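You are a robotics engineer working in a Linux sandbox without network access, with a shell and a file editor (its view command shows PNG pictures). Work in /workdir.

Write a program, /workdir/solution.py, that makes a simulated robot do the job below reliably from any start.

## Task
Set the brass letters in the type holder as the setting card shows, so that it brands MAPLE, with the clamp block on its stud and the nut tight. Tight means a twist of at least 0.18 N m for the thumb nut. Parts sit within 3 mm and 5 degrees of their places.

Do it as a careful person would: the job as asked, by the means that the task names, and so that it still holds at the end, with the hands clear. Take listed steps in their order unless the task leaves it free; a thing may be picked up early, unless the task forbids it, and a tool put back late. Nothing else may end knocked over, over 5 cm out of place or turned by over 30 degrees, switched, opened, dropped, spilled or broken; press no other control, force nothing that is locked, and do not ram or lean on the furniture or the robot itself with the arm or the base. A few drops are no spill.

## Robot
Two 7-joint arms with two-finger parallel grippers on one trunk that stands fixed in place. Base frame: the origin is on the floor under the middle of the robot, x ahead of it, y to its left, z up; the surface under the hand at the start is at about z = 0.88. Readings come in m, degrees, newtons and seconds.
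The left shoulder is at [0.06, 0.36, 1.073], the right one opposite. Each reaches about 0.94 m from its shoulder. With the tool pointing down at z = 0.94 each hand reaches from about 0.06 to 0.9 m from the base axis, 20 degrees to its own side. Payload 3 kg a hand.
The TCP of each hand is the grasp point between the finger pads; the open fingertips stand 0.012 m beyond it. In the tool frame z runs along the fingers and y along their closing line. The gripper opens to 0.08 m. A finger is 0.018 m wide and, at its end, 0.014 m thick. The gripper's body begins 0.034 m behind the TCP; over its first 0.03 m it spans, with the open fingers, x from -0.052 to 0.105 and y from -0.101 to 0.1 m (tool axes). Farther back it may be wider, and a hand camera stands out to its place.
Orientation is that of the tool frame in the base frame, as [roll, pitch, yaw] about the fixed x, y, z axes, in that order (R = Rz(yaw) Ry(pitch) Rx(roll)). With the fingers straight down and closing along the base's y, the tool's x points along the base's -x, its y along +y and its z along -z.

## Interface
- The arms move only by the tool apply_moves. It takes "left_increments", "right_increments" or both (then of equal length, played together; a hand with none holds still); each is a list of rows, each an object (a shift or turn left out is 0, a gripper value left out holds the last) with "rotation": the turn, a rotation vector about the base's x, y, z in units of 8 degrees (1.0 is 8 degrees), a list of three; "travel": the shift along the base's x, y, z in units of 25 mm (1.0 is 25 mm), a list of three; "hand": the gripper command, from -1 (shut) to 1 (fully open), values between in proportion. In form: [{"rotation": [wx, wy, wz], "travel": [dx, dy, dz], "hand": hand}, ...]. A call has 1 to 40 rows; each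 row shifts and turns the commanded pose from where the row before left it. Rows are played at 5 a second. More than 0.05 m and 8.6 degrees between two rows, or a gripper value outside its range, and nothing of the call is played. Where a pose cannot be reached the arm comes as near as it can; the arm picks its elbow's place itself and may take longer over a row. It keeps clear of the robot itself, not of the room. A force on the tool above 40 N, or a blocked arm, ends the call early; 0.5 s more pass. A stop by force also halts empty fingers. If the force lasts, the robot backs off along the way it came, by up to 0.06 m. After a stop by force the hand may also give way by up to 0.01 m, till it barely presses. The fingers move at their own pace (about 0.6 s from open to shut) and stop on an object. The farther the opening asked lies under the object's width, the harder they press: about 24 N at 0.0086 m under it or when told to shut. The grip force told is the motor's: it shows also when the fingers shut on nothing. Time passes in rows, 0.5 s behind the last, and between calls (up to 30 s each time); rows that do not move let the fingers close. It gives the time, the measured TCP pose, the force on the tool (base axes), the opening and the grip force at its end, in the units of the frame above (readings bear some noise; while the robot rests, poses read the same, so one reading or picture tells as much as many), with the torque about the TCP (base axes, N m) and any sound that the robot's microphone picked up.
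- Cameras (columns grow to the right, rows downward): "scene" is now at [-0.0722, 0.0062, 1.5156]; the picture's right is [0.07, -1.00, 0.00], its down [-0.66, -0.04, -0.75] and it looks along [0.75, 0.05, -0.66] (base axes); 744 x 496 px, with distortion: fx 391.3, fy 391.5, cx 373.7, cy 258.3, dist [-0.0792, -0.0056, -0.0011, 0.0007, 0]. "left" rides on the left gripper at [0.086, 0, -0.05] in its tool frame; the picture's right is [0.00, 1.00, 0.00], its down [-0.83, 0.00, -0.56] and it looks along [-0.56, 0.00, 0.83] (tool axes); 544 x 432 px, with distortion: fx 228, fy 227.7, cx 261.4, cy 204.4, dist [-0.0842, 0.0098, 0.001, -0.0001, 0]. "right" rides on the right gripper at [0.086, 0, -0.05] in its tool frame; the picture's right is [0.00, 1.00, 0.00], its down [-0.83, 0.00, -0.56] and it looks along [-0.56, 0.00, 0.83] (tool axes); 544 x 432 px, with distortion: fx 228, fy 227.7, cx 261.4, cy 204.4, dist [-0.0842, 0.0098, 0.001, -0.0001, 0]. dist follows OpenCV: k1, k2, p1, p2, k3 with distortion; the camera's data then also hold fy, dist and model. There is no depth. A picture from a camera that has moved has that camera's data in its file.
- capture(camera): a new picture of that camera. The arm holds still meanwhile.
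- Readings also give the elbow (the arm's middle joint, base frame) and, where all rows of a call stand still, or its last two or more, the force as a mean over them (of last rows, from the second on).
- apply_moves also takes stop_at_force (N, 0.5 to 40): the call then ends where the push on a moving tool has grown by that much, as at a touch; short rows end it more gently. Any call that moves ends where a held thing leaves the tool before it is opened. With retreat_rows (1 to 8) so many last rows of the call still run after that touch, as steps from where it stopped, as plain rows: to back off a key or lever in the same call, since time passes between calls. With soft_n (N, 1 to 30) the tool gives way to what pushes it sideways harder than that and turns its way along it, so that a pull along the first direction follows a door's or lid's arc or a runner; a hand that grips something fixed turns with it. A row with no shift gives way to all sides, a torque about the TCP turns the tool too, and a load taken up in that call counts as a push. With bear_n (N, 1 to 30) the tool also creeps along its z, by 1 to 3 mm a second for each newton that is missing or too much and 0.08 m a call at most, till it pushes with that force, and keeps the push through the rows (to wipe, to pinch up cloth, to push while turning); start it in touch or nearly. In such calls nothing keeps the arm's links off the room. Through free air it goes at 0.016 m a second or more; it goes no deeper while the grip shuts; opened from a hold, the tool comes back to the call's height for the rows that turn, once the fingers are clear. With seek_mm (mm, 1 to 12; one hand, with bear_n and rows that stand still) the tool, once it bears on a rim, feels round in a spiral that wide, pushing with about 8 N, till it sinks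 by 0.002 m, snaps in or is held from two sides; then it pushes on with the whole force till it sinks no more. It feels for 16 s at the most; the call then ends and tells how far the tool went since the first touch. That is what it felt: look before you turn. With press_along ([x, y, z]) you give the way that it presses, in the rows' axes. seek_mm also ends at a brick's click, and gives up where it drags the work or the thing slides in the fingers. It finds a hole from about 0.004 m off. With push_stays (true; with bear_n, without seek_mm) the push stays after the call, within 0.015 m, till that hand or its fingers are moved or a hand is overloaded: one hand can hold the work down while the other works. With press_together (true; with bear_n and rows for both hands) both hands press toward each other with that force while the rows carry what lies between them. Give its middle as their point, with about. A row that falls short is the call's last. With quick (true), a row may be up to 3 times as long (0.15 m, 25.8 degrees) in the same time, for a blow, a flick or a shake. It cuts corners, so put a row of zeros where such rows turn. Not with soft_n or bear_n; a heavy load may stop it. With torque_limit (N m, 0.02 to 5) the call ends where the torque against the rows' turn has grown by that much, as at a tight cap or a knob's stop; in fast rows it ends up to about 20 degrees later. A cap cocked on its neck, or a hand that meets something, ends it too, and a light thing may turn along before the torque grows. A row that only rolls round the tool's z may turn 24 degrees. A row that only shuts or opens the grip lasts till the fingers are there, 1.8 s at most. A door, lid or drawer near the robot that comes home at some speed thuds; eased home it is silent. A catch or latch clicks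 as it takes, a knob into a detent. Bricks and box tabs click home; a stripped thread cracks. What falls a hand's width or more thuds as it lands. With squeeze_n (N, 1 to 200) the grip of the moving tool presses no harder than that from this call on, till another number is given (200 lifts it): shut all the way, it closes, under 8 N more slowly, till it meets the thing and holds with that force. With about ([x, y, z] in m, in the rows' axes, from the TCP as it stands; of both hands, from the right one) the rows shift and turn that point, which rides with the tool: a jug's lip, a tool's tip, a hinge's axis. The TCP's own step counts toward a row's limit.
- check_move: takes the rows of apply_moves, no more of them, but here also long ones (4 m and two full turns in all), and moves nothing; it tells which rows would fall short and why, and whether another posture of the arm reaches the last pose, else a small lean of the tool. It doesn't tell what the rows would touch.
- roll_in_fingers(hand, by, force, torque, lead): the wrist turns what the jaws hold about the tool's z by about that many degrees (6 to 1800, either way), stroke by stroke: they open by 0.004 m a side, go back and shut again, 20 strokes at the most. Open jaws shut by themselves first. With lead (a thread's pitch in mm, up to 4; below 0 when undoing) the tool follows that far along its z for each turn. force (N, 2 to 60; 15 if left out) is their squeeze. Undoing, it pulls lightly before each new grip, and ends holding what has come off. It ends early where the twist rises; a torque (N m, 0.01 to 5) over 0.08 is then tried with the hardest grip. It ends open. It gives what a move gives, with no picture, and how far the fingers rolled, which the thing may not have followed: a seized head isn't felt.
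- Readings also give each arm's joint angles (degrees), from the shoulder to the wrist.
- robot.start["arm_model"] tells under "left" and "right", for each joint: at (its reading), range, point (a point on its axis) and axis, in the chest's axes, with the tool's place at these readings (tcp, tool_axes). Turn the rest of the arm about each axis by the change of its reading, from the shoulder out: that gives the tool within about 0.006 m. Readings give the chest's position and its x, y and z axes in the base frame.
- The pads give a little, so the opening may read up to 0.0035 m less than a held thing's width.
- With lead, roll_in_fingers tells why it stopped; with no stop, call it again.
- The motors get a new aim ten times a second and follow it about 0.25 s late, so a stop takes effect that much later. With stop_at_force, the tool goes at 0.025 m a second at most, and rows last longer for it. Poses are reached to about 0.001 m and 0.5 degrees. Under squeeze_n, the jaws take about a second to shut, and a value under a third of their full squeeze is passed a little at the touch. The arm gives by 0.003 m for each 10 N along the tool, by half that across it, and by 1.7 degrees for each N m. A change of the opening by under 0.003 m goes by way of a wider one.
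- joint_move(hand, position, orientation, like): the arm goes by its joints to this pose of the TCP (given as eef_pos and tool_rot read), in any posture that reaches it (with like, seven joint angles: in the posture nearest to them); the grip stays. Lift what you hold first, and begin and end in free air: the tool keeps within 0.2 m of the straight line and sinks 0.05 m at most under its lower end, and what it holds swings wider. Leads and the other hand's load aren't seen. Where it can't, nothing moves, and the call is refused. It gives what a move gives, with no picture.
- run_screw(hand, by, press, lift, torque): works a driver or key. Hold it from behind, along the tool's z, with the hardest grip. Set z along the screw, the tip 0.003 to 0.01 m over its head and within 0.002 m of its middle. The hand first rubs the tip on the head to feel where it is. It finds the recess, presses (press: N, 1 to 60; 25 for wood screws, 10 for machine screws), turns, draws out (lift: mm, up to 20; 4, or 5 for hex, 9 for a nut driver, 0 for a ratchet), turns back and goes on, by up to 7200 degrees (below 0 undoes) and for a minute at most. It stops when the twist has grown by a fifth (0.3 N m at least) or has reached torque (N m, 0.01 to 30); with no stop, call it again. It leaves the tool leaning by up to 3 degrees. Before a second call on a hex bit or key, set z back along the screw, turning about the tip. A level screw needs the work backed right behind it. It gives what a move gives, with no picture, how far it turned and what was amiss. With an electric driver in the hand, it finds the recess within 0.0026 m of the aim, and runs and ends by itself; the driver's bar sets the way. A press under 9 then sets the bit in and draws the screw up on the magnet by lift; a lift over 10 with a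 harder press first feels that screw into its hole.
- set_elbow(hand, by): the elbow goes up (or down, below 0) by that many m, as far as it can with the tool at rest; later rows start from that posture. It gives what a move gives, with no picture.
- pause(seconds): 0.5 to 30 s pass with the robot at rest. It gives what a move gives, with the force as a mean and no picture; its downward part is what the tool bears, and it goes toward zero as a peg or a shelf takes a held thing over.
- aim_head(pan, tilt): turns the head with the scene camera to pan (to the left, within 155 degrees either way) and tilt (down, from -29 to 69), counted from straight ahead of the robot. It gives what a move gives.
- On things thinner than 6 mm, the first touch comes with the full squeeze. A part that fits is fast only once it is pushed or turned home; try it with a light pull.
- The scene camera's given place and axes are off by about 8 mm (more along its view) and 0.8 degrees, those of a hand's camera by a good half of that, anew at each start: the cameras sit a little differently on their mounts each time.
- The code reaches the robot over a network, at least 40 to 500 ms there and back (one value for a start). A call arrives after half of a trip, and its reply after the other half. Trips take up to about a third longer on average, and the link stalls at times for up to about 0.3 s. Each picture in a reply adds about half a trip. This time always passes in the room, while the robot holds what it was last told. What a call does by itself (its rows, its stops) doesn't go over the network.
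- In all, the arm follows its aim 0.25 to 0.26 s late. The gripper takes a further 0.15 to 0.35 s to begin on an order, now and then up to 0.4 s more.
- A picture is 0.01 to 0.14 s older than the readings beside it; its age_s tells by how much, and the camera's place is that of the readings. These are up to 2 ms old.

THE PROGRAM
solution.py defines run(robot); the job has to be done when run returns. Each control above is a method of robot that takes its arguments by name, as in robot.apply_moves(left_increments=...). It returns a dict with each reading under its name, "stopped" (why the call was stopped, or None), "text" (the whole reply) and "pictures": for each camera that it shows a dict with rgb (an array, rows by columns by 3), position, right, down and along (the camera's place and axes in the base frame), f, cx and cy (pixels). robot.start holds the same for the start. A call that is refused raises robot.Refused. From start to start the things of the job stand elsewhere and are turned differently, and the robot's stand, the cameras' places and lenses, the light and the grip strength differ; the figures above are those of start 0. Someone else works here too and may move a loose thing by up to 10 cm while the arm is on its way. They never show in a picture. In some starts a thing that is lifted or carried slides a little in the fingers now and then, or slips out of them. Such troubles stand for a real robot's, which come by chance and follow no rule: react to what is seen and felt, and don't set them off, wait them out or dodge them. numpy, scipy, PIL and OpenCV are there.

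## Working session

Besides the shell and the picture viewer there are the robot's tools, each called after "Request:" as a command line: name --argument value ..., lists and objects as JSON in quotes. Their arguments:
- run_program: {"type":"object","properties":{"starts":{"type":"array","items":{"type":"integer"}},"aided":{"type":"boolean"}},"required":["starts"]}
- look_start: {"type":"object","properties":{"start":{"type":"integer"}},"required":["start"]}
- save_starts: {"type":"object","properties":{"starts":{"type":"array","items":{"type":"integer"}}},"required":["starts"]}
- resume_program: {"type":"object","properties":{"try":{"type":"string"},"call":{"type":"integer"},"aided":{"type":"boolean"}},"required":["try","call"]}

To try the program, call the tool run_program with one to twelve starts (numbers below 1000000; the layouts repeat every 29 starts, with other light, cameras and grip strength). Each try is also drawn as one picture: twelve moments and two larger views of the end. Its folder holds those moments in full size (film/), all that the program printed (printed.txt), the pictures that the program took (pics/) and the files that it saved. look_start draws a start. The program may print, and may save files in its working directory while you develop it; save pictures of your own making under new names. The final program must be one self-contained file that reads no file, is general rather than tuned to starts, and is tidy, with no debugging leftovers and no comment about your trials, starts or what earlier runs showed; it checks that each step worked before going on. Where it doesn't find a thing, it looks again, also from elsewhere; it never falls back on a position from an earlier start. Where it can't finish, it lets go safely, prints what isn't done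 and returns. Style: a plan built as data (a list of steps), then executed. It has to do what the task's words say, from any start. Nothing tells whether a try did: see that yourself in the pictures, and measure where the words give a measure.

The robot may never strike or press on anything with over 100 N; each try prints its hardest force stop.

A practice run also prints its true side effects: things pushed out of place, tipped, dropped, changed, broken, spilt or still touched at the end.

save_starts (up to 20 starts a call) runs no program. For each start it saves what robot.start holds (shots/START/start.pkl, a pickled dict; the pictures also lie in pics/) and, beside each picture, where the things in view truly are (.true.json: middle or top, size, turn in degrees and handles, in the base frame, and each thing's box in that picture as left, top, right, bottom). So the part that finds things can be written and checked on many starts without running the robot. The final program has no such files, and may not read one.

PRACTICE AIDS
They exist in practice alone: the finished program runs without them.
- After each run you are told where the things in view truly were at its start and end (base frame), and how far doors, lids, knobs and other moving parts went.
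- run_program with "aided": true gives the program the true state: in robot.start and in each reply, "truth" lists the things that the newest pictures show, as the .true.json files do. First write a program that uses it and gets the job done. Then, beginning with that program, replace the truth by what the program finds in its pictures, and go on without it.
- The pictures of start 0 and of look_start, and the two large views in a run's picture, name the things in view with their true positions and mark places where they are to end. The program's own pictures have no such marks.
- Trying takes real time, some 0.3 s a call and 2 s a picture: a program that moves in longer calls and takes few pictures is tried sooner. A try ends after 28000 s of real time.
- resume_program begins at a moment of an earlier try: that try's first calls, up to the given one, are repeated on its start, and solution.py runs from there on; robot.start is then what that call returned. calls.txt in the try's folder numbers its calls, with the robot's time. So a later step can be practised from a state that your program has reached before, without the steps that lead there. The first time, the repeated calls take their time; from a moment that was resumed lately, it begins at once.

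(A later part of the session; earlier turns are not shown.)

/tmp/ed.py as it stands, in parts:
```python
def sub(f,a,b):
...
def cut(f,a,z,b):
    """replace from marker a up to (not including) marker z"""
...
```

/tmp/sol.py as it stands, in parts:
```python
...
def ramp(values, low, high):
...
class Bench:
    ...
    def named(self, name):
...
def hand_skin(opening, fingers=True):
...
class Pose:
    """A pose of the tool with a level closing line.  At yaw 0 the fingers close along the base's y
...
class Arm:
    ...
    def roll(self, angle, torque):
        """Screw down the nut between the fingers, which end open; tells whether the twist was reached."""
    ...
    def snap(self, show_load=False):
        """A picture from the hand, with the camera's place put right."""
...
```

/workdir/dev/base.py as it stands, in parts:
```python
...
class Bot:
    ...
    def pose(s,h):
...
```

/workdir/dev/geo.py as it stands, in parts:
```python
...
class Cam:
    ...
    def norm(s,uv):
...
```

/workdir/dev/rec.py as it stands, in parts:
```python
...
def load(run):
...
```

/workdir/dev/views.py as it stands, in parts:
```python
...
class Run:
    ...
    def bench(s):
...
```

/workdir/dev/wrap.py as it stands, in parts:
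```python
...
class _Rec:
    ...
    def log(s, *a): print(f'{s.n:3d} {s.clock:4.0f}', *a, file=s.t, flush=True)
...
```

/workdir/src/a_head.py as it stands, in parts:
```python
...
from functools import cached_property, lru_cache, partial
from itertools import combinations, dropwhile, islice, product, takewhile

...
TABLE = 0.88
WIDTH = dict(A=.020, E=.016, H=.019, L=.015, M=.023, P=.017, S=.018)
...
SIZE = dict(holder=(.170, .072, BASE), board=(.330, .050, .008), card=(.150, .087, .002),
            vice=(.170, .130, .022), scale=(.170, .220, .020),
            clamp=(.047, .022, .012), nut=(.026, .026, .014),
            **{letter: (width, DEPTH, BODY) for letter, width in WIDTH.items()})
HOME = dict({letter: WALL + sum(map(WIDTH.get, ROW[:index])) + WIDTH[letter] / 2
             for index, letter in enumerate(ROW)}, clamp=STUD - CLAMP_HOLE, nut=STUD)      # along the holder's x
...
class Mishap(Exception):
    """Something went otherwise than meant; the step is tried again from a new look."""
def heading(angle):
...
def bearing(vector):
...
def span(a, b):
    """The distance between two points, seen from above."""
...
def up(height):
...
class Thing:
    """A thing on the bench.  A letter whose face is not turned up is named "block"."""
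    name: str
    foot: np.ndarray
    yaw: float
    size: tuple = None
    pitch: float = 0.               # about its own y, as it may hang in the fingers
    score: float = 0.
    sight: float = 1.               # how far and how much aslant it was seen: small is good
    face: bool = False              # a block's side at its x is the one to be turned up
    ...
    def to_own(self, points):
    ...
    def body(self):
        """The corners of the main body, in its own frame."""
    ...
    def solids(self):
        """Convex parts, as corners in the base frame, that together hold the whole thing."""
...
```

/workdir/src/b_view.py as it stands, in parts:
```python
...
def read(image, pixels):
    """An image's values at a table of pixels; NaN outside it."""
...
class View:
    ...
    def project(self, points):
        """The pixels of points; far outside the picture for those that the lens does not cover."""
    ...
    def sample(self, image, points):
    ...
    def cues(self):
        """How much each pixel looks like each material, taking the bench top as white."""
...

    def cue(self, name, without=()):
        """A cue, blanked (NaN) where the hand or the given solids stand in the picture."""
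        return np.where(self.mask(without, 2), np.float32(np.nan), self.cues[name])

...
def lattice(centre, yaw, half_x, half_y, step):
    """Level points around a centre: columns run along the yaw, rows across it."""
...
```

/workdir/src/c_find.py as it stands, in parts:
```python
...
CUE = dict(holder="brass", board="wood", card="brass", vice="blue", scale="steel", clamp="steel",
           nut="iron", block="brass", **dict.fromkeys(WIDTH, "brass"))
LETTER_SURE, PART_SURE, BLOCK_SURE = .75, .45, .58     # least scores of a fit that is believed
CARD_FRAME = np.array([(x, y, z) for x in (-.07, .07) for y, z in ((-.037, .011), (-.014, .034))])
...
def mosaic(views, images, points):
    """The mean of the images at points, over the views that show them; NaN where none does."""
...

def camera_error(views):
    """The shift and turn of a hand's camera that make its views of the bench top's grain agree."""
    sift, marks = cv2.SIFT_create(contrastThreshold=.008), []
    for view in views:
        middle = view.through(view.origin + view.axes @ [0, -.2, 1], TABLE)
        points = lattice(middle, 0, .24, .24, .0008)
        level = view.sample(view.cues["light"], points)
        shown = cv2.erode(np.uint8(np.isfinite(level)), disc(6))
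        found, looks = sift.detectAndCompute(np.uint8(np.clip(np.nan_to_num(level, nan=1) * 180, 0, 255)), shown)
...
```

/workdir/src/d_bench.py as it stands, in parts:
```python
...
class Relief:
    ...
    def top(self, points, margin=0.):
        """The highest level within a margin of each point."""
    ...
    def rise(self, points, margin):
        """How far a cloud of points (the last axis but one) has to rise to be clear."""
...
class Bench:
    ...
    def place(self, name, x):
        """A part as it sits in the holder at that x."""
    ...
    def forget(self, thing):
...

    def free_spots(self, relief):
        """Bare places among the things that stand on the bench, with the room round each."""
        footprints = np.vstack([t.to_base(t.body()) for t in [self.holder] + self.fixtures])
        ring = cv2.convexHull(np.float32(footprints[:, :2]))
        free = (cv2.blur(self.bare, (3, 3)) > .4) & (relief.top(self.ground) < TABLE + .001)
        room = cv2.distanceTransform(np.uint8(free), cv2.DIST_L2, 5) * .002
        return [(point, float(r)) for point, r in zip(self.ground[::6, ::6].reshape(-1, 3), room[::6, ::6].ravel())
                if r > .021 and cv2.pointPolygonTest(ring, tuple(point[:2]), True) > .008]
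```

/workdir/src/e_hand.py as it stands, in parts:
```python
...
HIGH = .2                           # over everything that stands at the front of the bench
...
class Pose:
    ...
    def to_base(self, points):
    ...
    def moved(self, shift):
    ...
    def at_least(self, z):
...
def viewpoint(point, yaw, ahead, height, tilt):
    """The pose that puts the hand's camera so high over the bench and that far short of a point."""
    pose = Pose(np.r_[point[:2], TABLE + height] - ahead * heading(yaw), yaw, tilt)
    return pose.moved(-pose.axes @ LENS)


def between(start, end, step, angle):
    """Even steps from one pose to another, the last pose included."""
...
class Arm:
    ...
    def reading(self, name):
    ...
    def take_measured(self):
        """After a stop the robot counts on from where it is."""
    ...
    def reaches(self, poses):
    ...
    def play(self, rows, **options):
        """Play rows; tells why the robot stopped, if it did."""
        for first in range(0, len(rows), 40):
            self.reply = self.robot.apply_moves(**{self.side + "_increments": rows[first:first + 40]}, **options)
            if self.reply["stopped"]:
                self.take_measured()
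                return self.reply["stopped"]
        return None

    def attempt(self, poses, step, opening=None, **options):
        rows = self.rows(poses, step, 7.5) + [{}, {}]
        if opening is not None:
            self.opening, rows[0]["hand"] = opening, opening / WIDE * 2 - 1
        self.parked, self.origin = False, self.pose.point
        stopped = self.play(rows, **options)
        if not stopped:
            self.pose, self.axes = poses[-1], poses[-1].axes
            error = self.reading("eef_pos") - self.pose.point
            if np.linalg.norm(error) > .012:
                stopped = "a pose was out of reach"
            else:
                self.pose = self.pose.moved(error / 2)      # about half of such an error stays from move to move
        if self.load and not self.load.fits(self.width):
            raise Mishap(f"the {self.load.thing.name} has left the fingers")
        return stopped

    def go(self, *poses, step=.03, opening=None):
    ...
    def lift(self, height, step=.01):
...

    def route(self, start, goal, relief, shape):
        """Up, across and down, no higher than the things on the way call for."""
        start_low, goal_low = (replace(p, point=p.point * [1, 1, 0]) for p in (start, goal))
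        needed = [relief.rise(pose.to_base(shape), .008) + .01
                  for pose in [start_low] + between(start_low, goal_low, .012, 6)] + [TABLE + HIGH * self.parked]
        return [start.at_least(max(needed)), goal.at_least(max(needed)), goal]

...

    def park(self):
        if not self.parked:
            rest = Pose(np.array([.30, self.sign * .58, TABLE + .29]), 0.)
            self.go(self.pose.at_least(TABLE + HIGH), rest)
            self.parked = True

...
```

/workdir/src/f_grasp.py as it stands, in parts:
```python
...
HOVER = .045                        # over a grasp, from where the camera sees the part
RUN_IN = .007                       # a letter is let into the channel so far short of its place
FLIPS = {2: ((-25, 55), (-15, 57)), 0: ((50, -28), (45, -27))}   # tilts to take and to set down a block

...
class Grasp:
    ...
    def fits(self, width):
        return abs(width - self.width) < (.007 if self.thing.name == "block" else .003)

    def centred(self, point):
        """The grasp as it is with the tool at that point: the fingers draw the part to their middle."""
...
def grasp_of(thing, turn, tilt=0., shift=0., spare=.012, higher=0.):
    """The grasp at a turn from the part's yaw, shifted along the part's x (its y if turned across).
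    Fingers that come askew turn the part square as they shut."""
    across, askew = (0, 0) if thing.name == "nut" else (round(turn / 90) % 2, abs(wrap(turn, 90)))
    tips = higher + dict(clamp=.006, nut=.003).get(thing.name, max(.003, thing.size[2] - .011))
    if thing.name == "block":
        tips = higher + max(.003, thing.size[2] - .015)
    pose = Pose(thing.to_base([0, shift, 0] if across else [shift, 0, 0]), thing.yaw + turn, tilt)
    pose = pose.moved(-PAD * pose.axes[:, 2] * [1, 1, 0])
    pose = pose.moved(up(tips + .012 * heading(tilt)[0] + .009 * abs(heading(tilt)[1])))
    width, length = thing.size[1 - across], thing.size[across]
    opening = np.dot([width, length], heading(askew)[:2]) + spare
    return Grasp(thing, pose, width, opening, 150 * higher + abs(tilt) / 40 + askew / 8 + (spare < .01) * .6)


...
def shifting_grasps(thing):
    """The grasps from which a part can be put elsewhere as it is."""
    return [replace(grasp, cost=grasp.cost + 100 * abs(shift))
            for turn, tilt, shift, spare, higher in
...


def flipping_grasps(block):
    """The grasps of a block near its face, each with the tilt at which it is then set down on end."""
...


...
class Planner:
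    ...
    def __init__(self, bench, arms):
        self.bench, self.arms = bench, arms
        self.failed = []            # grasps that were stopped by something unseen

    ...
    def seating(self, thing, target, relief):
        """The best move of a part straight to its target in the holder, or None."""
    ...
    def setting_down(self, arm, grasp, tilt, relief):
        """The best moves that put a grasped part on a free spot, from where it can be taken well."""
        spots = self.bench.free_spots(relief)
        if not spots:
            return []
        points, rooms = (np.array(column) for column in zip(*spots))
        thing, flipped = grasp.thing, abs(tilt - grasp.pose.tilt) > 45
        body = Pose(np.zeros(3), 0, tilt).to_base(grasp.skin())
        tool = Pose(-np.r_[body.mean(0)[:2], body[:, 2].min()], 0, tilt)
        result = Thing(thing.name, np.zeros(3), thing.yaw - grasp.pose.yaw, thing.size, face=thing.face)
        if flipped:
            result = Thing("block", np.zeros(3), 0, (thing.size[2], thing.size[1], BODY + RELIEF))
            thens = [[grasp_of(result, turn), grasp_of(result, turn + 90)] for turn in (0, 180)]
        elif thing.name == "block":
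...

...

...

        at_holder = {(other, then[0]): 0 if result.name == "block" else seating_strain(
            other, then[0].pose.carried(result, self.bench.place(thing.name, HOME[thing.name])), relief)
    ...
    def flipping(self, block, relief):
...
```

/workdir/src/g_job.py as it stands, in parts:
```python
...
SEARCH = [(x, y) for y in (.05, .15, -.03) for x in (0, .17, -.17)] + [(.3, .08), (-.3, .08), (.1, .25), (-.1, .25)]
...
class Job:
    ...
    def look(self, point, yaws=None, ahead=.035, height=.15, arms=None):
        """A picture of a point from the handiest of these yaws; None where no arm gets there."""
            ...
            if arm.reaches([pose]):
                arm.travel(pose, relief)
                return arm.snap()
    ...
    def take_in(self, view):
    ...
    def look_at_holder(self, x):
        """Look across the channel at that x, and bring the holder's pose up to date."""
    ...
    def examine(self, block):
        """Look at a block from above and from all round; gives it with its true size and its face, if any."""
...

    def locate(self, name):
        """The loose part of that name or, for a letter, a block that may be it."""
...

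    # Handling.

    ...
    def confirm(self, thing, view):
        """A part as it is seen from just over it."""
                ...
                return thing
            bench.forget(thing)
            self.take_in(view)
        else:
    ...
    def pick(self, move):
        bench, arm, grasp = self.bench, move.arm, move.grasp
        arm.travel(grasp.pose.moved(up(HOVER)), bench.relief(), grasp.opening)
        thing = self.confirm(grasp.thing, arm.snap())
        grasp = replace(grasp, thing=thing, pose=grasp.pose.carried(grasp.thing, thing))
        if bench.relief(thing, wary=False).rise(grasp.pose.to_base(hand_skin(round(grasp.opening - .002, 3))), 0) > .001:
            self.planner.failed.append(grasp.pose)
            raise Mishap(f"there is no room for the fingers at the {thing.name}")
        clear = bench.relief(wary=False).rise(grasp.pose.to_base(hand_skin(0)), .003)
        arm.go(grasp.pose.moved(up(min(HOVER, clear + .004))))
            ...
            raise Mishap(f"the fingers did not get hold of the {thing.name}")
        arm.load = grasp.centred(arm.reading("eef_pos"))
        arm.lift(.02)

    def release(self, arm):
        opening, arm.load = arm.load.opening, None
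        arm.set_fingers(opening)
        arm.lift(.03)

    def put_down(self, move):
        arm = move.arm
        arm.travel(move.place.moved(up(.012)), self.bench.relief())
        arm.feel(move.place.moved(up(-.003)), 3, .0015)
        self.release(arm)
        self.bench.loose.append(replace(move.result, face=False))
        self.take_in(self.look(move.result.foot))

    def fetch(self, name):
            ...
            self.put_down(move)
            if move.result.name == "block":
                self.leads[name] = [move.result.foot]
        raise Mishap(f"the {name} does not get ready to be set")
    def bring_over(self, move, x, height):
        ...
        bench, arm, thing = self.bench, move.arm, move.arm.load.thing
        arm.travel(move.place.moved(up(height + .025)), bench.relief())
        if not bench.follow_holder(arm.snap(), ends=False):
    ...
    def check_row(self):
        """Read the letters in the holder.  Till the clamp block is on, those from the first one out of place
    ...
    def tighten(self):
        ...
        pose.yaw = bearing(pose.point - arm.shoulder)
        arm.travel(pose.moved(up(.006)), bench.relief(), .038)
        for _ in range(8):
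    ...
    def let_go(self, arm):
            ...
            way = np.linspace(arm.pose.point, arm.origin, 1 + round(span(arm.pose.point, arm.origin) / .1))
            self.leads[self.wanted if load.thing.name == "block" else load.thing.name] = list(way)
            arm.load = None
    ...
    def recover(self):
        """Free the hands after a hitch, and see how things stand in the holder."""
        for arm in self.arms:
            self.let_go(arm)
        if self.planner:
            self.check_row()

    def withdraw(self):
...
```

```bash
cd /workdir && cat > /tmp/e4.py <<'E'
import sys; sys.path.insert(0,'/tmp')
from ed import *
cut('e_hand.py','''        if not stopped:
            self.pose, self.axes = poses[-1]''','''        if self.load and not''','''        if not stopped:
            error = self.reading("eef_pos") - poses[-1].point
            self.pose = poses[-1].moved(error / 2)          # about half of such an error stays from move to move
            self.axes = self.pose.axes
            if np.linalg.norm(error) > .012:
                self.take_measured()
                stopped = "it did not get where it was sent"
''')
sub('e_hand.py','''            if self.reply["stopped"]:
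                self.take_measured()
                return self.reply["stopped"]
''','''            if self.reply["stopped"] or "out of reach" in self.reply["text"]:
                self.take_measured()
                return self.reply["stopped"] or "a pose was out of reach"
''')
cut('e_hand.py','    def route(','    def park(','''    def route(self, goal, aside, relief, shape, step):
        """The way to a pose that swings so far aside and goes no higher than the things on it call for."""
        line = goal.point - self.pose.point
        bends = [self.pose.moved(.15 * line + aside), goal.moved(aside - .15 * line)] * bool(aside.any())
        keys = [self.pose, *bends, goal]
        poses = [self.pose] + [pose for a, b in zip(keys, keys[1:]) for pose in between(a, b, .45 * step, 3.6)]
        needed = np.array([pose.point[2] + max(0., relief.rise(pose.to_base(shape), .008) + .01) for pose in poses])
        if self.parked:
            needed = np.maximum(needed, [TABLE + min(HIGH, span(pose.point, goal.point)) for pose in poses])
        apart = abs(np.arange(len(poses)) - np.arange(len(poses))[:, None])
        heights = (needed - .45 * step * np.maximum(apart - 2, 0)).max(1)
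        poses = [pose.at_least(z) for pose, z in zip(poses, heights)]
        return poses[:-1:2] + [poses[-1], goal]

    def travel(self, goal, bench, opening=None):
        """Go to a pose by an easy way; a part is carried over the clear bench top rather than over things."""
        self.other.park()
        relief, shape, step = bench.relief(), self.shape(opening=opening), .02 if self.load else .03

        def cost(poses):
            points = np.array([pose.point for pose in [self.pose] + poses])
            weights = 1 + 3 * bench.hazard(points[1:], relief) * bool(self.load)
            strain = max(map(self.strain, poses))
            return np.linalg.norm(np.diff(points, axis=0), axis=1) @ weights + max(0., strain - .8)

        asides = [np.zeros(3)] + [size * heading(angle) for size in (.06, .13) for angle in range(0, 360, 45)]
        routes = [self.route(goal, asides[0], relief, shape, step)]
        if self.load or max(map(self.strain, routes[0])) > .8:
            routes += [self.route(goal, aside, relief, shape, step) for aside in asides[1:]]
        routes.sort(key=cost)
        first, *rest = next((poses for poses in routes[:5] if self.reaches(poses[:-2:len(poses) // 12 + 1] + poses[-2:])),
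                            routes[0])
        if first.point[2] > self.pose.point[2] + .001:
            self.go(first, step=.015)
        self.go(*rest, step=step * 1.3, opening=opening)

''')
cut('d_bench.py','    def free_spots(',None,'''    def inside(self, points):
        """How far points lie within the ring of the things that stand on the bench, and so from its edges."""
        footprints = np.vstack([t.to_base(t.body()) for t in [self.holder] + self.fixtures])
        ring = cv2.convexHull(np.float32(footprints[:, :2]))
        return np.array([cv2.pointPolygonTest(ring, tuple(point[:2]), True) for point in points])

    def hazard(self, points, relief):
        """How bad it is to let a part fall over each of these points; 0 over the clear bench top."""
        under = relief.top(points, .008) - TABLE
        return np.maximum((under > .01) * (1 + 20 * under), 2 * ramp(self.inside(points), .01, -.03))

    def free_spots(self, relief):
        """Bare places among the things that stand on the bench, and the room round each."""
        free = (cv2.blur(self.bare, (3, 3)) > .4) & (relief.top(self.ground) < TABLE + .001)
        rooms = cv2.distanceTransform(np.uint8(free), cv2.DIST_L2, 5)[::6, ::6].ravel() * .002
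        points = self.ground[::6, ::6].reshape(-1, 3)
        good = (rooms > .021) & (self.inside(points) > .008)
        return points[good], rooms[good]
''')
cut('f_grasp.py','''        spots = self.bench.free_spots(relief)''','''        thing, flipped''','''        points, rooms = self.bench.free_spots(relief)
''')
sub('f_grasp.py','FLIPS = {2: ((-25, 55), (-15, 57)), 0: ((50, -28), (45, -27))}   #','FLIPS = {2: ((-25, 55), (-26, 46), (-15, 57)), 0: ((50, -28), (45, -27))}   #')
sub('e_hand.py','''    """The pose that puts the hand's camera so high over the bench and that far short of a point."""
''','''    """The pose that puts the hand's camera so high over the bench and that far short of a point,
    or farther where the tilt makes it look ahead."""
    ahead -= height * np.tan(np.radians(tilt))
''')
sub('g_job.py','arm.travel(pose, relief)','arm.travel(pose, self.bench)')
sub('g_job.py','up(HOVER)), bench.relief(), grasp.opening)','up(HOVER)), bench, grasp.opening)')
sub('g_job.py','''        arm.travel(move.place.moved(up(.012)), self.bench.relief())
''','''        arm.travel(move.place.moved(up(.03)), self.bench)
        arm.go(move.place.moved(up(.01)), step=.01)
''')
sub('g_job.py','height + .025)), bench.relief())','height + .025)), bench)')
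sub('g_job.py','bench.relief(), .038)','bench, .038)')
sub('g_job.py','''        arm.lift(.02)

    def release''','''        arm.lift(.03)

    def release''')
sub('g_job.py','''        arm.travel(grasp.pose.moved(up(HOVER)), bench, grasp.opening)
''','''        self.planner.failed.append(grasp.pose)
        arm.travel(grasp.pose.moved(up(HOVER)), bench, grasp.opening)
''')
sub('g_job.py','''            self.planner.failed.append(grasp.pose)
            raise Mishap(f"there is no room''','''            raise Mishap(f"there is no room''')
sub('g_job.py','''            self.planner.failed.append(grasp.pose)
            bench.forget(thing)
''','''            bench.forget(thing)
''')
sub('g_job.py','''        arm.load = grasp.centred(arm.reading("eef_pos"))
''','''        self.planner.failed.pop()
        arm.load = grasp.centred(arm.reading("eef_pos"))
''')
sub('f_grasp.py','# grasps that were stopped by something unseen','# the poses of grasps that came to nothing')
E
python /tmp/e4.py && ./mk.sh && python /tmp/t8.py 2 4 9 11 15 17 2>&1 | tail
```

```text
1734 solution.py
2 E:r1.7(t0>0) E:r3.7(t-26>46) E:r1.7 L:l1.3 P:r1.9(t0>0) P:r1.4 A:l1.9 M:r1.5 clamp:l3.3(t-15>-15) clamp:r1.3 nut:r1.4 8.7
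4 E:r2.7(t27>27) E:r4.5(t-26>46) E:r2.4 L:l3.9(t15>15) L:r1.7 P:l3.8 A:r1.5 M:r2.8(t-25>55) M:r1.7 clamp:r1.5(t15>15) clamp:r1.8 nut:l1.2 9.4
9 E:l2.1(t0>0) E:r1.4 L:l2.1(t0>0) L:r2.3(t-25>55) L:l1.8 P:l1.5 A:l1.0 M:r2.2(t-15>-15) M:l1.5 clamp:l6.4(t-15>-15) clamp:l1.1 nut:l1.0 24.2
11 E:r1.3 *M:r4.1(t-27>-27) L:r5.0(t-15>-15) L:r12.3(t-25>55) L:l1.4 P:r2.0(t27>27) P:r1.5 A:l2.6(t-15>-15) A:r1.6 M:r1.6 clamp:r2.4 nut:r1.0 11.4
15 E:l1.7(t0>0) E:l1.7 L:l1.1 P:l1.3(t0>0) P:l1.3 A:r9.9(t15>15) A:r2.7(t-25>55) A:r1.7 M:l1.4(t0>0) M:l1.4 clamp:l1.2 nut:l1.1 7.6
17 E:r1.5 L:r8.1(t-15>-15) L:r4.8(t45>-27) L:r1.7 P:r1.4 A:r3.1(t15>15) A:r1.8 M:r1.3 clamp:r2.8 nut:r2.4 6.4
```

```bash
cd /workdir && cat > /tmp/e5.py <<'E'
import sys; sys.path.insert(0,'/tmp')
from ed import *
sub('b_view.py','''    def cue(self, name''','''    def slopes(self, blur):
        """How the brightness and the hue change along the rows and down the columns, per pixel."""
        logs = np.log(self.rgb.astype(np.float32) + 8)
        both = cv2.GaussianBlur(np.dstack([logs[..., :2].mean(2), logs[..., 1] - logs[..., 2]]), (0, 0), blur)
        return np.where(self.hand[..., None], 0, np.dstack(np.gradient(both, axis=(1, 0))))

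    def cue(self, name''')
sub('c_find.py','''def camera_error(''','''def wireframe(name):
    """Points on a part's edges, from its middle; the edges' directions; and the normals of the faces at them."""
    half, axes = np.array(SIZE[name]) / 2, np.eye(3)
    if name == "nut":
        rows = [((heading(angle) + up(side)) * half, heading(angle + 90), heading(angle), up(side))
                for angle in range(0, 360, 15) for side in (-1, 1)]
    else:
        rows = [((a * share + b * m + c * n) * half, a, b * m, c * n)
                for a, b, c in (np.roll(axes, k, 0) for k in range(3))
                for m, n, share in product((-1, 1), (-1, 1), (-.8, -.3, .3, .8))]
    return np.array(rows).transpose(1, 0, 2)


def edge_match(name, middles, turns, views, slopes, relief):
    """For many poses of a part, how well the pictures show its edges and its colour, from 0 to 1."""
    offsets, along, *normals = wireframe(name)[:, None] @ turns.as_matrix().transpose(0, 2, 1)
    points = middles[:, None] + offsets
    bare = relief.top(points, .002) < points[..., 2] + .002
    edges, count, colour = 0, 0, []
    for view, slope in zip(views, slopes):
        lines = view.origin - points
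        shown = bare & (np.maximum(*((lines * normal).sum(-1) for normal in normals)) > 0)
        pixels = view.project(points)
        way = view.project(points + .001 * along) - pixels
        way /= np.linalg.norm(way, axis=-1, keepdims=True) + 1e-9
        right, down = np.split(np.nan_to_num(read(slope, pixels)), 2, -1)
        across, lengthwise = (np.linalg.norm(right * x + down * y, axis=-1)
                              for x, y in ((way[..., 1:], -way[..., :1]), (way[..., :1], way[..., 1:])))
        edges += (np.clip(across - lengthwise, 0, 1) * shown).sum(1)
        count += shown.sum(1)
        top = middles[:, None] + .5 * offsets[:, ::4] + up(.003)
        colour.append(np.nan_to_num(view.sample(tint(name, view), top), nan=.5).mean(1))
    return edges / np.maximum(count, 20 * len(views)) * np.sqrt(np.mean(colour, 0))


def tint(name, view):
    """Where a picture has the colours of a part, seen from any side."""
    return sum(view.cues[cue] for cue in ((CUE[name], "ink") if name in WIDTH else ("iron", "steel"))).clip(0, 1)


def find_tumbled(name, views, centre, relief):
    """A part that lies near a point in any pose, as the level box round it; its faces along y are upright."""
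    random, half = np.random.default_rng(0), np.array(SIZE[name]) / 2
    cloud = np.vstack([wireframe(name)[0], Thing(name, -up(half[2]), 0).solids()[0].clip(-half, half)]) * .88

    def resting(points, turns):
        middles = points * [1, 1, 0]
        return middles + np.outer(relief.rise(middles[:, None] + cloud @ turns.as_matrix().transpose(0, 2, 1), 0)
                                  + .0012, up(1))

    spots = lattice(centre, 0, .075, .075, .002).reshape(-1, 3)
    spots[:, 2] = relief.top(spots) + half.min()
    spots = spots[mosaic(views, [tint(name, view) for view in views], spots[None])[0] > .6]
    if not len(spots):
        return None
    count = min(60000, 150 * len(spots))
    leans = random.uniform(0, 90, count) * random.integers(0, 2, count)
    turns = (Rotation.from_euler("yz", np.c_[leans, random.uniform(0, 360, count)], degrees=True)
             * Rotation.random(count, 0).reduce(Rotation.create_group("O"), return_indices=True)[0].identity(count)
             * Rotation.create_group("O")[random.integers(0, 24, count)])
    middles = resting(random.choice(spots, count), turns)
    for blur, keep, spread in ((2.5, 400, .002), (2, 200, .0015), (1.5, 100, .001), (1, 50, .0007), (1, 50, .0004), (1, 1, 0)):
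        slopes = [view.slopes(blur) * blur / .06 for view in views]
        scores = np.concatenate([edge_match(name, middles[k:k + 4000], turns[k:k + 4000], views, slopes, relief)
                                 for k in range(0, len(middles), 4000)])
        scores -= 50 * np.maximum(0, abs(middles - resting(middles, turns))[:, 2] - .002)
        best = np.repeat(np.argsort(-scores)[:keep], 4000 // keep)
        middles = middles[best] + random.normal(0, spread, (len(best), 3))
        turns = Rotation.from_rotvec(random.normal(0, 60 * spread, (len(best), 3))) * turns[best]
    axes = turns[0].as_matrix()
    side = np.cross(axes[:, 2], up(1)) if name == "nut" else axes[:, np.argmin(abs(axes[2]) - 5 * half)]
    box = Thing("stray", middles[0], bearing(side) - 90, score=scores.max(), size=(0, 0, 0))
    size = np.ptp(box.to_own(middles[0] + turns[0].apply(cloud / .88)), axis=0)
    return replace(box, foot=middles[0] - up(size[2] / 2), size=tuple(size), face=name not in WIDTH and abs(axes[2, 2]) < .4)


def camera_error(''')
sub('c_find.py','''             * Rotation.random(count, 0).reduce(Rotation.create_group("O"), return_indices=True)[0].identity(count)
''','')
sub('c_find.py','''LETTER_SURE, PART_SURE, BLOCK_SURE = .75, .45, .58''','''LETTER_SURE, PART_SURE, BLOCK_SURE, STRAY_SURE = .75, .45, .58, .5''')
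sub('a_head.py','''A letter whose face is not turned up is named "block"."""''','''A letter whose face is not turned up is named "block"; the box round
    a part that has fallen awry is named "stray"."""''')
sub('f_grasp.py','(.007 if self.thing.name == "block" else .003)','(.003 if self.thing.name in HOME else .007)')
sub('f_grasp.py','''    tips = higher + dict(clamp=.006, nut=.003).get(thing.name, max(.003, thing.size[2] - .011))
    if thing.name == "block":
        tips = higher + max(.003, thing.size[2] - .015)
''','''    tips = higher + max(.003, thing.size[2] - (.011 if thing.name in WIDTH else .006 if thing.name == "clamp" else .015))
''')
cut('f_grasp.py','''    return [replace(grasp, cost=grasp.cost + 100 * abs(shift))''','''def flipping_grasps''','''    highers = dict(clamp=[0], stray=np.arange(0, min(thing.size[2] - .005, .0125), .002)).get(thing.name, (0, .0035))
    return [replace(grasp, cost=grasp.cost + 100 * abs(shift) + 2 * (thing.name == "stray" and turn % 180 > 0))
            for turn, tilt, shift, spare, higher in
            product(range(0, 360, 18), (0, -15, 15, -27, 27, 40), (0, -.005, .005), (.012, .006), highers)
            if not shift or thing.name != "nut" and turn % 90 == 0
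            for grasp in [grasp_of(thing, turn, tilt, shift, spare, higher)]]


''')
sub('f_grasp.py','''        tool = Pose(-np.r_[body.mean(0)[:2], body[:, 2].min()], 0, tilt)
''','''        tips = Pose(np.zeros(3), 0, tilt).to_base(hand_skin(0))[:, 2].min() - .003
        tool = Pose(-np.r_[body.mean(0)[:2], min(body[:, 2].min(), tips) if thing.name == "stray" else body[:, 2].min()], 0, tilt)
''')
sub('f_grasp.py','''        at_holder = {(other, then[0]): 0 if result.name == "block" else''','''        at_holder = {(other, then[0]): 0 if result.name not in HOME else''')
sub('f_grasp.py','''            result = Thing("block", np.zeros(3), 0,''','''            result = Thing(thing.name, np.zeros(3), 0,''')
cut('g_job.py','    def locate(','    # Handling.','''    def rummage(self, name, point):
        """Look from all round for a part that may have fallen awry near a point."""
        yaw = self.bench.holder.yaw
        views = [view for turn in (45, 135, 225, 315) if (view := self.look(
            point, [yaw + turn + aside for aside in (0, 25, -25)], .07, .15))]
        stray = len(views) > 1 and find_tumbled(name, views, point, self.bench.relief(*(
            t for t in self.bench.loose if t.name == "block"), wary=False))
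        return stray if stray and stray.score > STRAY_SURE else None

    def blocks(self, near):
        """The examined blocks that may be letters, the nearest to some points first."""
        def remoteness(block):
            return min((span(block.foot, point) for point in near), default=.1 * (block.foot[2] > TABLE + .001))

        for block in sorted((t for t in self.bench.loose if t.name == "block"),
                            key=lambda t: remoteness(t) + t.sight / 10 - t.face / 50):
            if not near or remoteness(block) < .1:
                block = block if block.face else self.examine(block)
                yield block if block and block.face else None

    def search(self, name):
        """Look for a part, first where it was last; after each look, yields what may be that part or None."""
        leads, letter = self.leads.pop(name, []), name in WIDTH
        for point in leads:
            yield self.take_in(self.look(point, height=.19))
        if leads:
            yield from self.blocks(leads) if letter else ()
        for point in leads:
            yield self.rummage(name, point)
        for x, y in SEARCH:
            yield from self.blocks([]) if letter else ()
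            yield self.take_in(self.look(self.bench.holder.to_base([x, y, 0]), height=.19))

    def locate(self, name):
        """The loose part of that name, or a block or a stray that may be it."""
        for thing in chain([None], self.search(name)):
            if thing := self.bench.named(name) or thing:
                return thing
        raise Mishap(f"the {name} is not to be found")

''')
sub('a_head.py','from itertools import combinations','from itertools import chain, combinations')
sub('g_job.py','''            if thing.name == "block":
                move = thing.face and planner.flipping(thing, relief)
            else:
                move = planner.seating(thing, target, relief)
''','''            if thing.name in HOME:
                move = planner.seating(thing, target, relief)
            else:
                move = thing.face and planner.flipping(thing, relief)
''')
sub('g_job.py','''        thing = self.confirm(grasp.thing, arm.snap())
''','''        thing = grasp.thing if grasp.thing.name == "stray" else self.confirm(grasp.thing, arm.snap())
''')
sub('g_job.py','''clear = bench.relief(wary=False).rise(''','''clear = bench.relief(wary=False, more=[thing]).rise(''')
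sub('g_job.py','''        self.bench.loose.append(replace(move.result, face=False))
''','''        self.bench.loose += [replace(move.result, face=False)] * (move.result.name != "stray")
''')
sub('g_job.py','''            if move.result.name == "block":
''','''            if move.result.name not in HOME:
''')
sub('g_job.py','''self.wanted if load.thing.name == "block" else load.thing.name]''','''load.thing.name if load.thing.name in HOME else self.wanted]''')
sub('g_job.py','''        if self.planner:
            self.check_row()
''','''        if self.planner:
            self.look_at_holder(0)
''')
sub('g_job.py','''and see how things stand in the holder."""''','''and see where the holder stands."""''')
E
python /tmp/e5.py; grep -n "def search" -A22 src/g_job.py | head -3
```

```text
141:    def search(self, name):
142-        """Look for a part, first where it was last; after each look, yields what may be that part or None."""
143-        leads, letter = self.leads.pop(name, []), name in WIDTH
```

```bash
cd /workdir; ls; cat mk.sh; wc -l src/*.py; cat src/a_*.py src/b_*.py
```

```text
crop.py
dev
mk.sh
mont.py
pics
runs
shots
solution.py
src
start0
summ.py
tile.py
tr.sh
v
#!/bin/sh
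cd /workdir; cat src/*.py > solution.py; [ "$1" = final ] || cat dev/wrap.py >> solution.py; python -c "import ast;ast.parse(open('solution.py').read())"; wc -l solution.py
  137 src/a_head.py
  121 src/b_view.py
  384 src/c_find.py
  188 src/d_bench.py
  278 src/e_hand.py
  207 src/f_grasp.py
  435 src/g_job.py
 1750 total
"""Set the brass letters in the type holder to brand MAPLE, clamp them and tighten the thumb nut.

Lengths are in metres and angles in degrees.  Every thing has its own frame, with the origin in
the middle of its foot.  The holder's x runs from the closed end of its channel to the stud.
"""
from collections import Counter
from dataclasses import dataclass, replace
from functools import cached_property, lru_cache, partial
from itertools import chain, combinations, dropwhile, islice, product, takewhile

import cv2
import numpy as np
from scipy.optimize import least_squares, minimize
from scipy.spatial.transform import Rotation

# ---------------------------------------------------------------- the things

WORD = "MAPLE"
ROW = WORD[::-1]                    # a brand prints mirrored: the last letter goes in first
TABLE = 0.88

WIDTH = dict(A=.020, E=.016, H=.019, L=.015, M=.023, P=.017, S=.018)
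DEPTH, BODY, RELIEF = .022, .025, .002
STROKES = dict(                     # the mirrored faces, as polylines in a box from -1 to 1
    A=[[(-1, -1), (0, 1), (1, -1)], [(-.65, -.3), (.65, -.3)]],
    E=[[(-1, 1), (1, 1), (1, -1), (-1, -1)], [(1, 0), (-.65, 0)]],
    H=[[(-1, 1), (-1, -1)], [(1, 1), (1, -1)], [(-1, 0), (1, 0)]],
    L=[[(1, 1), (1, -1), (-1, -1)]],
    M=[[(-1, -1), (-1, 1), (0, -.3), (1, 1), (1, -1)]],
    P=[[(1, -1), (1, 1), (-.4, 1), (-1, .65), (-1, .2), (-.4, -.1), (1, -.1)]],
    S=[[(-1, .7), (-.5, 1), (.5, 1), (1, .7), (1, .3), (-1, -.3), (-1, -.7), (-.5, -1), (.5, -1),
        (1, -.7)]])

BASE, FLOOR, RAIL = .012, .022, .034            # heights of the holder's parts
WALL, STUD, STUD_TOP = -.0725, .0535, .046      # the channel's closed end and the stud
CLAMP_HOLE = .0095                              # along the clamp block's x
PITCH = 0.8                                     # of the stud's thread, in mm
SIZE = dict(holder=(.170, .072, BASE), board=(.330, .050, .008), card=(.150, .087, .002),
            vice=(.170, .130, .022), scale=(.170, .220, .020),
            clamp=(.047, .022, .012), nut=(.026, .026, .014),
            **{letter: (width, DEPTH, BODY) for letter, width in WIDTH.items()})
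HOME = dict({letter: WALL + sum(map(WIDTH.get, ROW[:index])) + WIDTH[letter] / 2
             for index, letter in enumerate(ROW)}, clamp=STUD - CLAMP_HOLE, nut=STUD)      # along the holder's x
CHANNEL = (-.080, .080, -.019, .019, BASE, RAIL)
SOLIDS = dict(                                  # boxes (x0, x1, y0, y1, z0, z1) beside the main one
    holder=[(-.080, .080, -.019, -.0115, BASE, RAIL), (-.080, .080, .0115, .019, BASE, RAIL),
            (-.080, WALL, -.019, .019, BASE, RAIL), (-.080, .080, -.019, .019, BASE, FLOOR),
            (STUD - .0025, STUD + .0025, -.0025, .0025, FLOOR, STUD_TOP)],
    card=[(-.076, .076, y, .040, 0, y + .062) for y in (-.046, -.032, -.018, -.004, .010, .024)],
    vice=[(-.042, .040, -.125, .068, 0, .080), (-.079, .076, -.105, -.022, .05, .127),
          (-.100, .100, -.145, -.120, .03, .060)])


class Mishap(Exception):
    """Something went otherwise than meant; the step is tried again from a new look."""


def heading(angle):
    return np.array([np.cos(np.radians(angle)), np.sin(np.radians(angle)), 0.])


def bearing(vector):
    return np.degrees(np.arctan2(vector[1], vector[0]))


def wrap(angle, period=360):
    return (angle + period / 2) % period - period / 2


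def span(a, b):
    """The distance between two points, seen from above."""
    return float(np.hypot(a[0] - b[0], a[1] - b[1]))


def up(height):
    return np.array([0., 0., height])


def corners(box):
    return np.array(list(product(box[0:2], box[2:4], box[4:6])), float)


@dataclass(eq=False)
class Thing:
    """A thing on the bench.  A letter whose face is not turned up is named "block"; the box round
    a part that has fallen awry is named "stray"."""
    name: str
    foot: np.ndarray
    yaw: float
    size: tuple = None
    pitch: float = 0.               # about its own y, as it may hang in the fingers
    score: float = 0.
    sight: float = 1.               # how far and how much aslant it was seen: small is good
    face: bool = False              # a block's side at its x is the one to be turned up

    def __post_init__(self):
        self.size = SIZE[self.name] if self.size is None else self.size

    @property
    def axes(self):
        c, s, _ = heading(self.yaw)
        cp, sp, _ = heading(self.pitch)
        return np.array([[c * cp, -s, c * sp], [s * cp, c, s * sp], [-sp, 0, cp]])

    @property
    def middle(self):
        return self.to_base(up(self.size[2] / 2))

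    def to_base(self, points):
        return np.asarray(points, float) @ self.axes.T + self.foot

    def to_own(self, points):
        return (np.asarray(points, float) - self.foot) @ self.axes

    def shifted(self, dx, dy, dyaw=0.):
        return replace(self, foot=self.to_base([dx, dy, 0]), yaw=self.yaw + dyaw)

    def body(self):
        """The corners of the main body, in its own frame."""
        x, y, z = self.size
        if self.name == "nut":
            return np.array([heading(a) * x / 2 + up(h) for a in range(0, 360, 20) for h in (0, z)])
        return corners((-x / 2, x / 2, -y / 2, y / 2, 0, z))

    def solids(self):
        """Convex parts, as corners in the base frame, that together hold the whole thing."""
        parts = [self.body()] + [corners(box) for box in SOLIDS.get(self.name, [])]
        if self.name in WIDTH:
            parts[0] = parts[0] * [1, 1, 1 + RELIEF / BODY]
        if self.face:
            parts[0][parts[0][:, 0] > 0, 0] += RELIEF
        return [self.to_base(part) for part in parts]


def solids_of(things):
    return [solid for thing in things for solid in thing.solids()]


# ---------------------------------------------------------------- pictures

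def ramp(values, low, high):
    return np.clip((values - low) / (high - low), 0, 1).astype(np.float32)


def read(image, pixels):
    """An image's values at a table of pixels; NaN outside it."""
    return cv2.remap(image, np.float32(pixels), None, cv2.INTER_LINEAR, borderValue=np.nan)


class View:
    """A picture with its camera.  `hidden` are convex parts of the robot that stand in it."""

    def __init__(self, picture, hidden=()):
        self.rgb = np.asarray(picture["rgb"], np.uint8)
        self.origin = np.array(picture["position"], float)
        axes = np.array([picture["right"], picture["down"], picture["along"]], float).T
        self.axes = Rotation.from_matrix(axes).as_matrix()
        self.focal = np.array([picture["f"], picture.get("fy", picture["f"])], float)
        self.centre = np.array([picture["cx"], picture["cy"]], float)
        self.dist = np.array(picture.get("dist", np.zeros(5)), float)
        self.hand = self.mask(hidden, 5)

    def correct(self, error):
        self.origin = self.origin + self.axes @ error[:3]
        self.axes = self.axes @ Rotation.from_rotvec(error[3:]).as_matrix()

    def project(self, points):
        """The pixels of points; far outside the picture for those that the lens does not cover."""
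        local = (np.asarray(points, float) - self.origin) @ self.axes
        depth = np.maximum(local[..., 2], np.hypot(local[..., 0], local[..., 1]) / 4)
        x, y = local[..., 0] / depth, local[..., 1] / depth
        k1, k2, p1, p2, k3 = self.dist
        r = np.minimum(x * x + y * y, 3.)
        gain = 1 + r * (k1 + r * (k2 + r * k3))
        bent = np.stack([x * gain + 2 * p1 * x * y + p2 * (r + 2 * x * x),
                         y * gain + 2 * p2 * x * y + p1 * (r + 2 * y * y)], -1)
        return bent * self.focal + self.centre

    def rays(self, pixels):
        """The directions of pixels, in the camera's own axes."""
        bent = (np.asarray(pixels, float) - self.centre) / self.focal
        flat = cv2.undistortPointsIter(bent.reshape(-1, 1, 2), np.eye(3), self.dist, None, None,
                                       (3, 40, 1e-9)).reshape(-1, 2)
        return np.c_[flat, np.ones(len(flat))]

    def sample(self, image, points):
        return read(image, self.project(points))

    def through(self, point, z):
        """Where the line of sight through a point meets the level z."""
        line = point - self.origin
        return self.origin + line * (z - self.origin[2]) / line[2]

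    def sight(self, point):
        """The camera's distance from a point, counted larger where it looks at it aslant."""
        line = self.origin - point
        return float(line @ line / max(line[2], 1e-3))

    def outline(self, solid):
        """The outline of a convex solid in the picture, its edges bent by the lens."""
        flat = (solid - self.origin) @ self.axes
        flat = flat[:, :2] / np.maximum(flat[:, 2:], 1e-3)
        ring = solid[cv2.convexHull(flat.astype(np.float32), returnPoints=False)[:, 0]]
        shares = np.arange(8)[:, None] / 8
        edges = ring[:, None] + (np.roll(ring, -1, 0) - ring)[:, None] * shares
        return self.project(edges.reshape(-1, 3))

    def mask(self, solids, grow=0):
        """The pixels that the solids cover."""
        image = np.zeros(self.rgb.shape[:2], np.uint8)
        for solid in solids:
            cv2.fillPoly(image, [np.int32(self.outline(solid) * 16)], 1, shift=4)
        return cv2.dilate(image, disc(grow)) > 0

    @cached_property
    def cues(self):
        """How much each pixel looks like each material, taking the bench top as white."""
        logs = np.log(cv2.GaussianBlur(self.rgb.astype(np.float32), (0, 0), .6) + 8)
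        top = logs[:int(.6 * len(logs)):3, ::3].reshape(-1, 3)
        pale = top[(abs(top[:, 1] - top[:, 2] - .12) < .2) & (top[:, 0] > top[:, 2] - .05)]
        pale = pale if len(pale) > 100 else top
        red, green, blue = np.moveaxis(
            logs - np.median(pale[pale[:, 1] >= np.median(pale[:, 1])], 0), -1, 0)
        yellow, cold = green - blue, blue - red
        dim, brass = ramp(green, -.35, -.65), ramp(yellow, .06, .26)
        grey = ramp(cold, .04, .16) * ramp(cold, .6, .45)
        light, rich = np.exp((red + green) / 2), ramp(yellow, .2, .4)
        cues = dict(light=light, brass=brass, rich=rich, ink=ramp(light, .45, .3) * (1 - rich),
                    iron=grey * dim, steel=grey * (1 - dim), blue=ramp(cold, .4, .7),
                    wood=dim * (1 - brass) * ramp(red - green, .03, .08),
                    bare=ramp(abs(yellow), .15, .09) * ramp(abs(cold), .2, .12))
        return {name: np.where(self.hand, np.nan, cue).astype(np.float32) for name, cue in cues.items()}

    def slopes(self, blur):
        """How the brightness and the hue change along the rows and down the columns, per pixel."""
        logs = np.log(self.rgb.astype(np.float32) + 8)
        both = cv2.GaussianBlur(np.dstack([logs[..., :2].mean(2), logs[..., 1] - logs[..., 2]]), (0, 0), blur)
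        return np.where(self.hand[..., None], 0, np.dstack(np.gradient(both, axis=(1, 0))))

    def cue(self, name, without=()):
        """A cue, blanked (NaN) where the hand or the given solids stand in the picture."""
        return np.where(self.mask(without, 2), np.float32(np.nan), self.cues[name])

    def shows(self, thing):
        return bool(np.isfinite(self.sample(self.cues["light"], thing.solids()[0][None])).all())


@lru_cache(None)
def disc(radius):
    return cv2.getStructuringElement(cv2.MORPH_ELLIPSE, (2 * radius + 1, 2 * radius + 1))


def lattice(centre, yaw, half_x, half_y, step):
    """Level points around a centre: columns run along the yaw, rows across it."""
    x = np.arange(-round(half_x / step), round(half_x / step) + 1) * step
    y = np.arange(-round(half_y / step), round(half_y / step) + 1) * step
    return centre + x[None, :, None] * heading(yaw) + y[:, None, None] * heading(yaw + 90)
```

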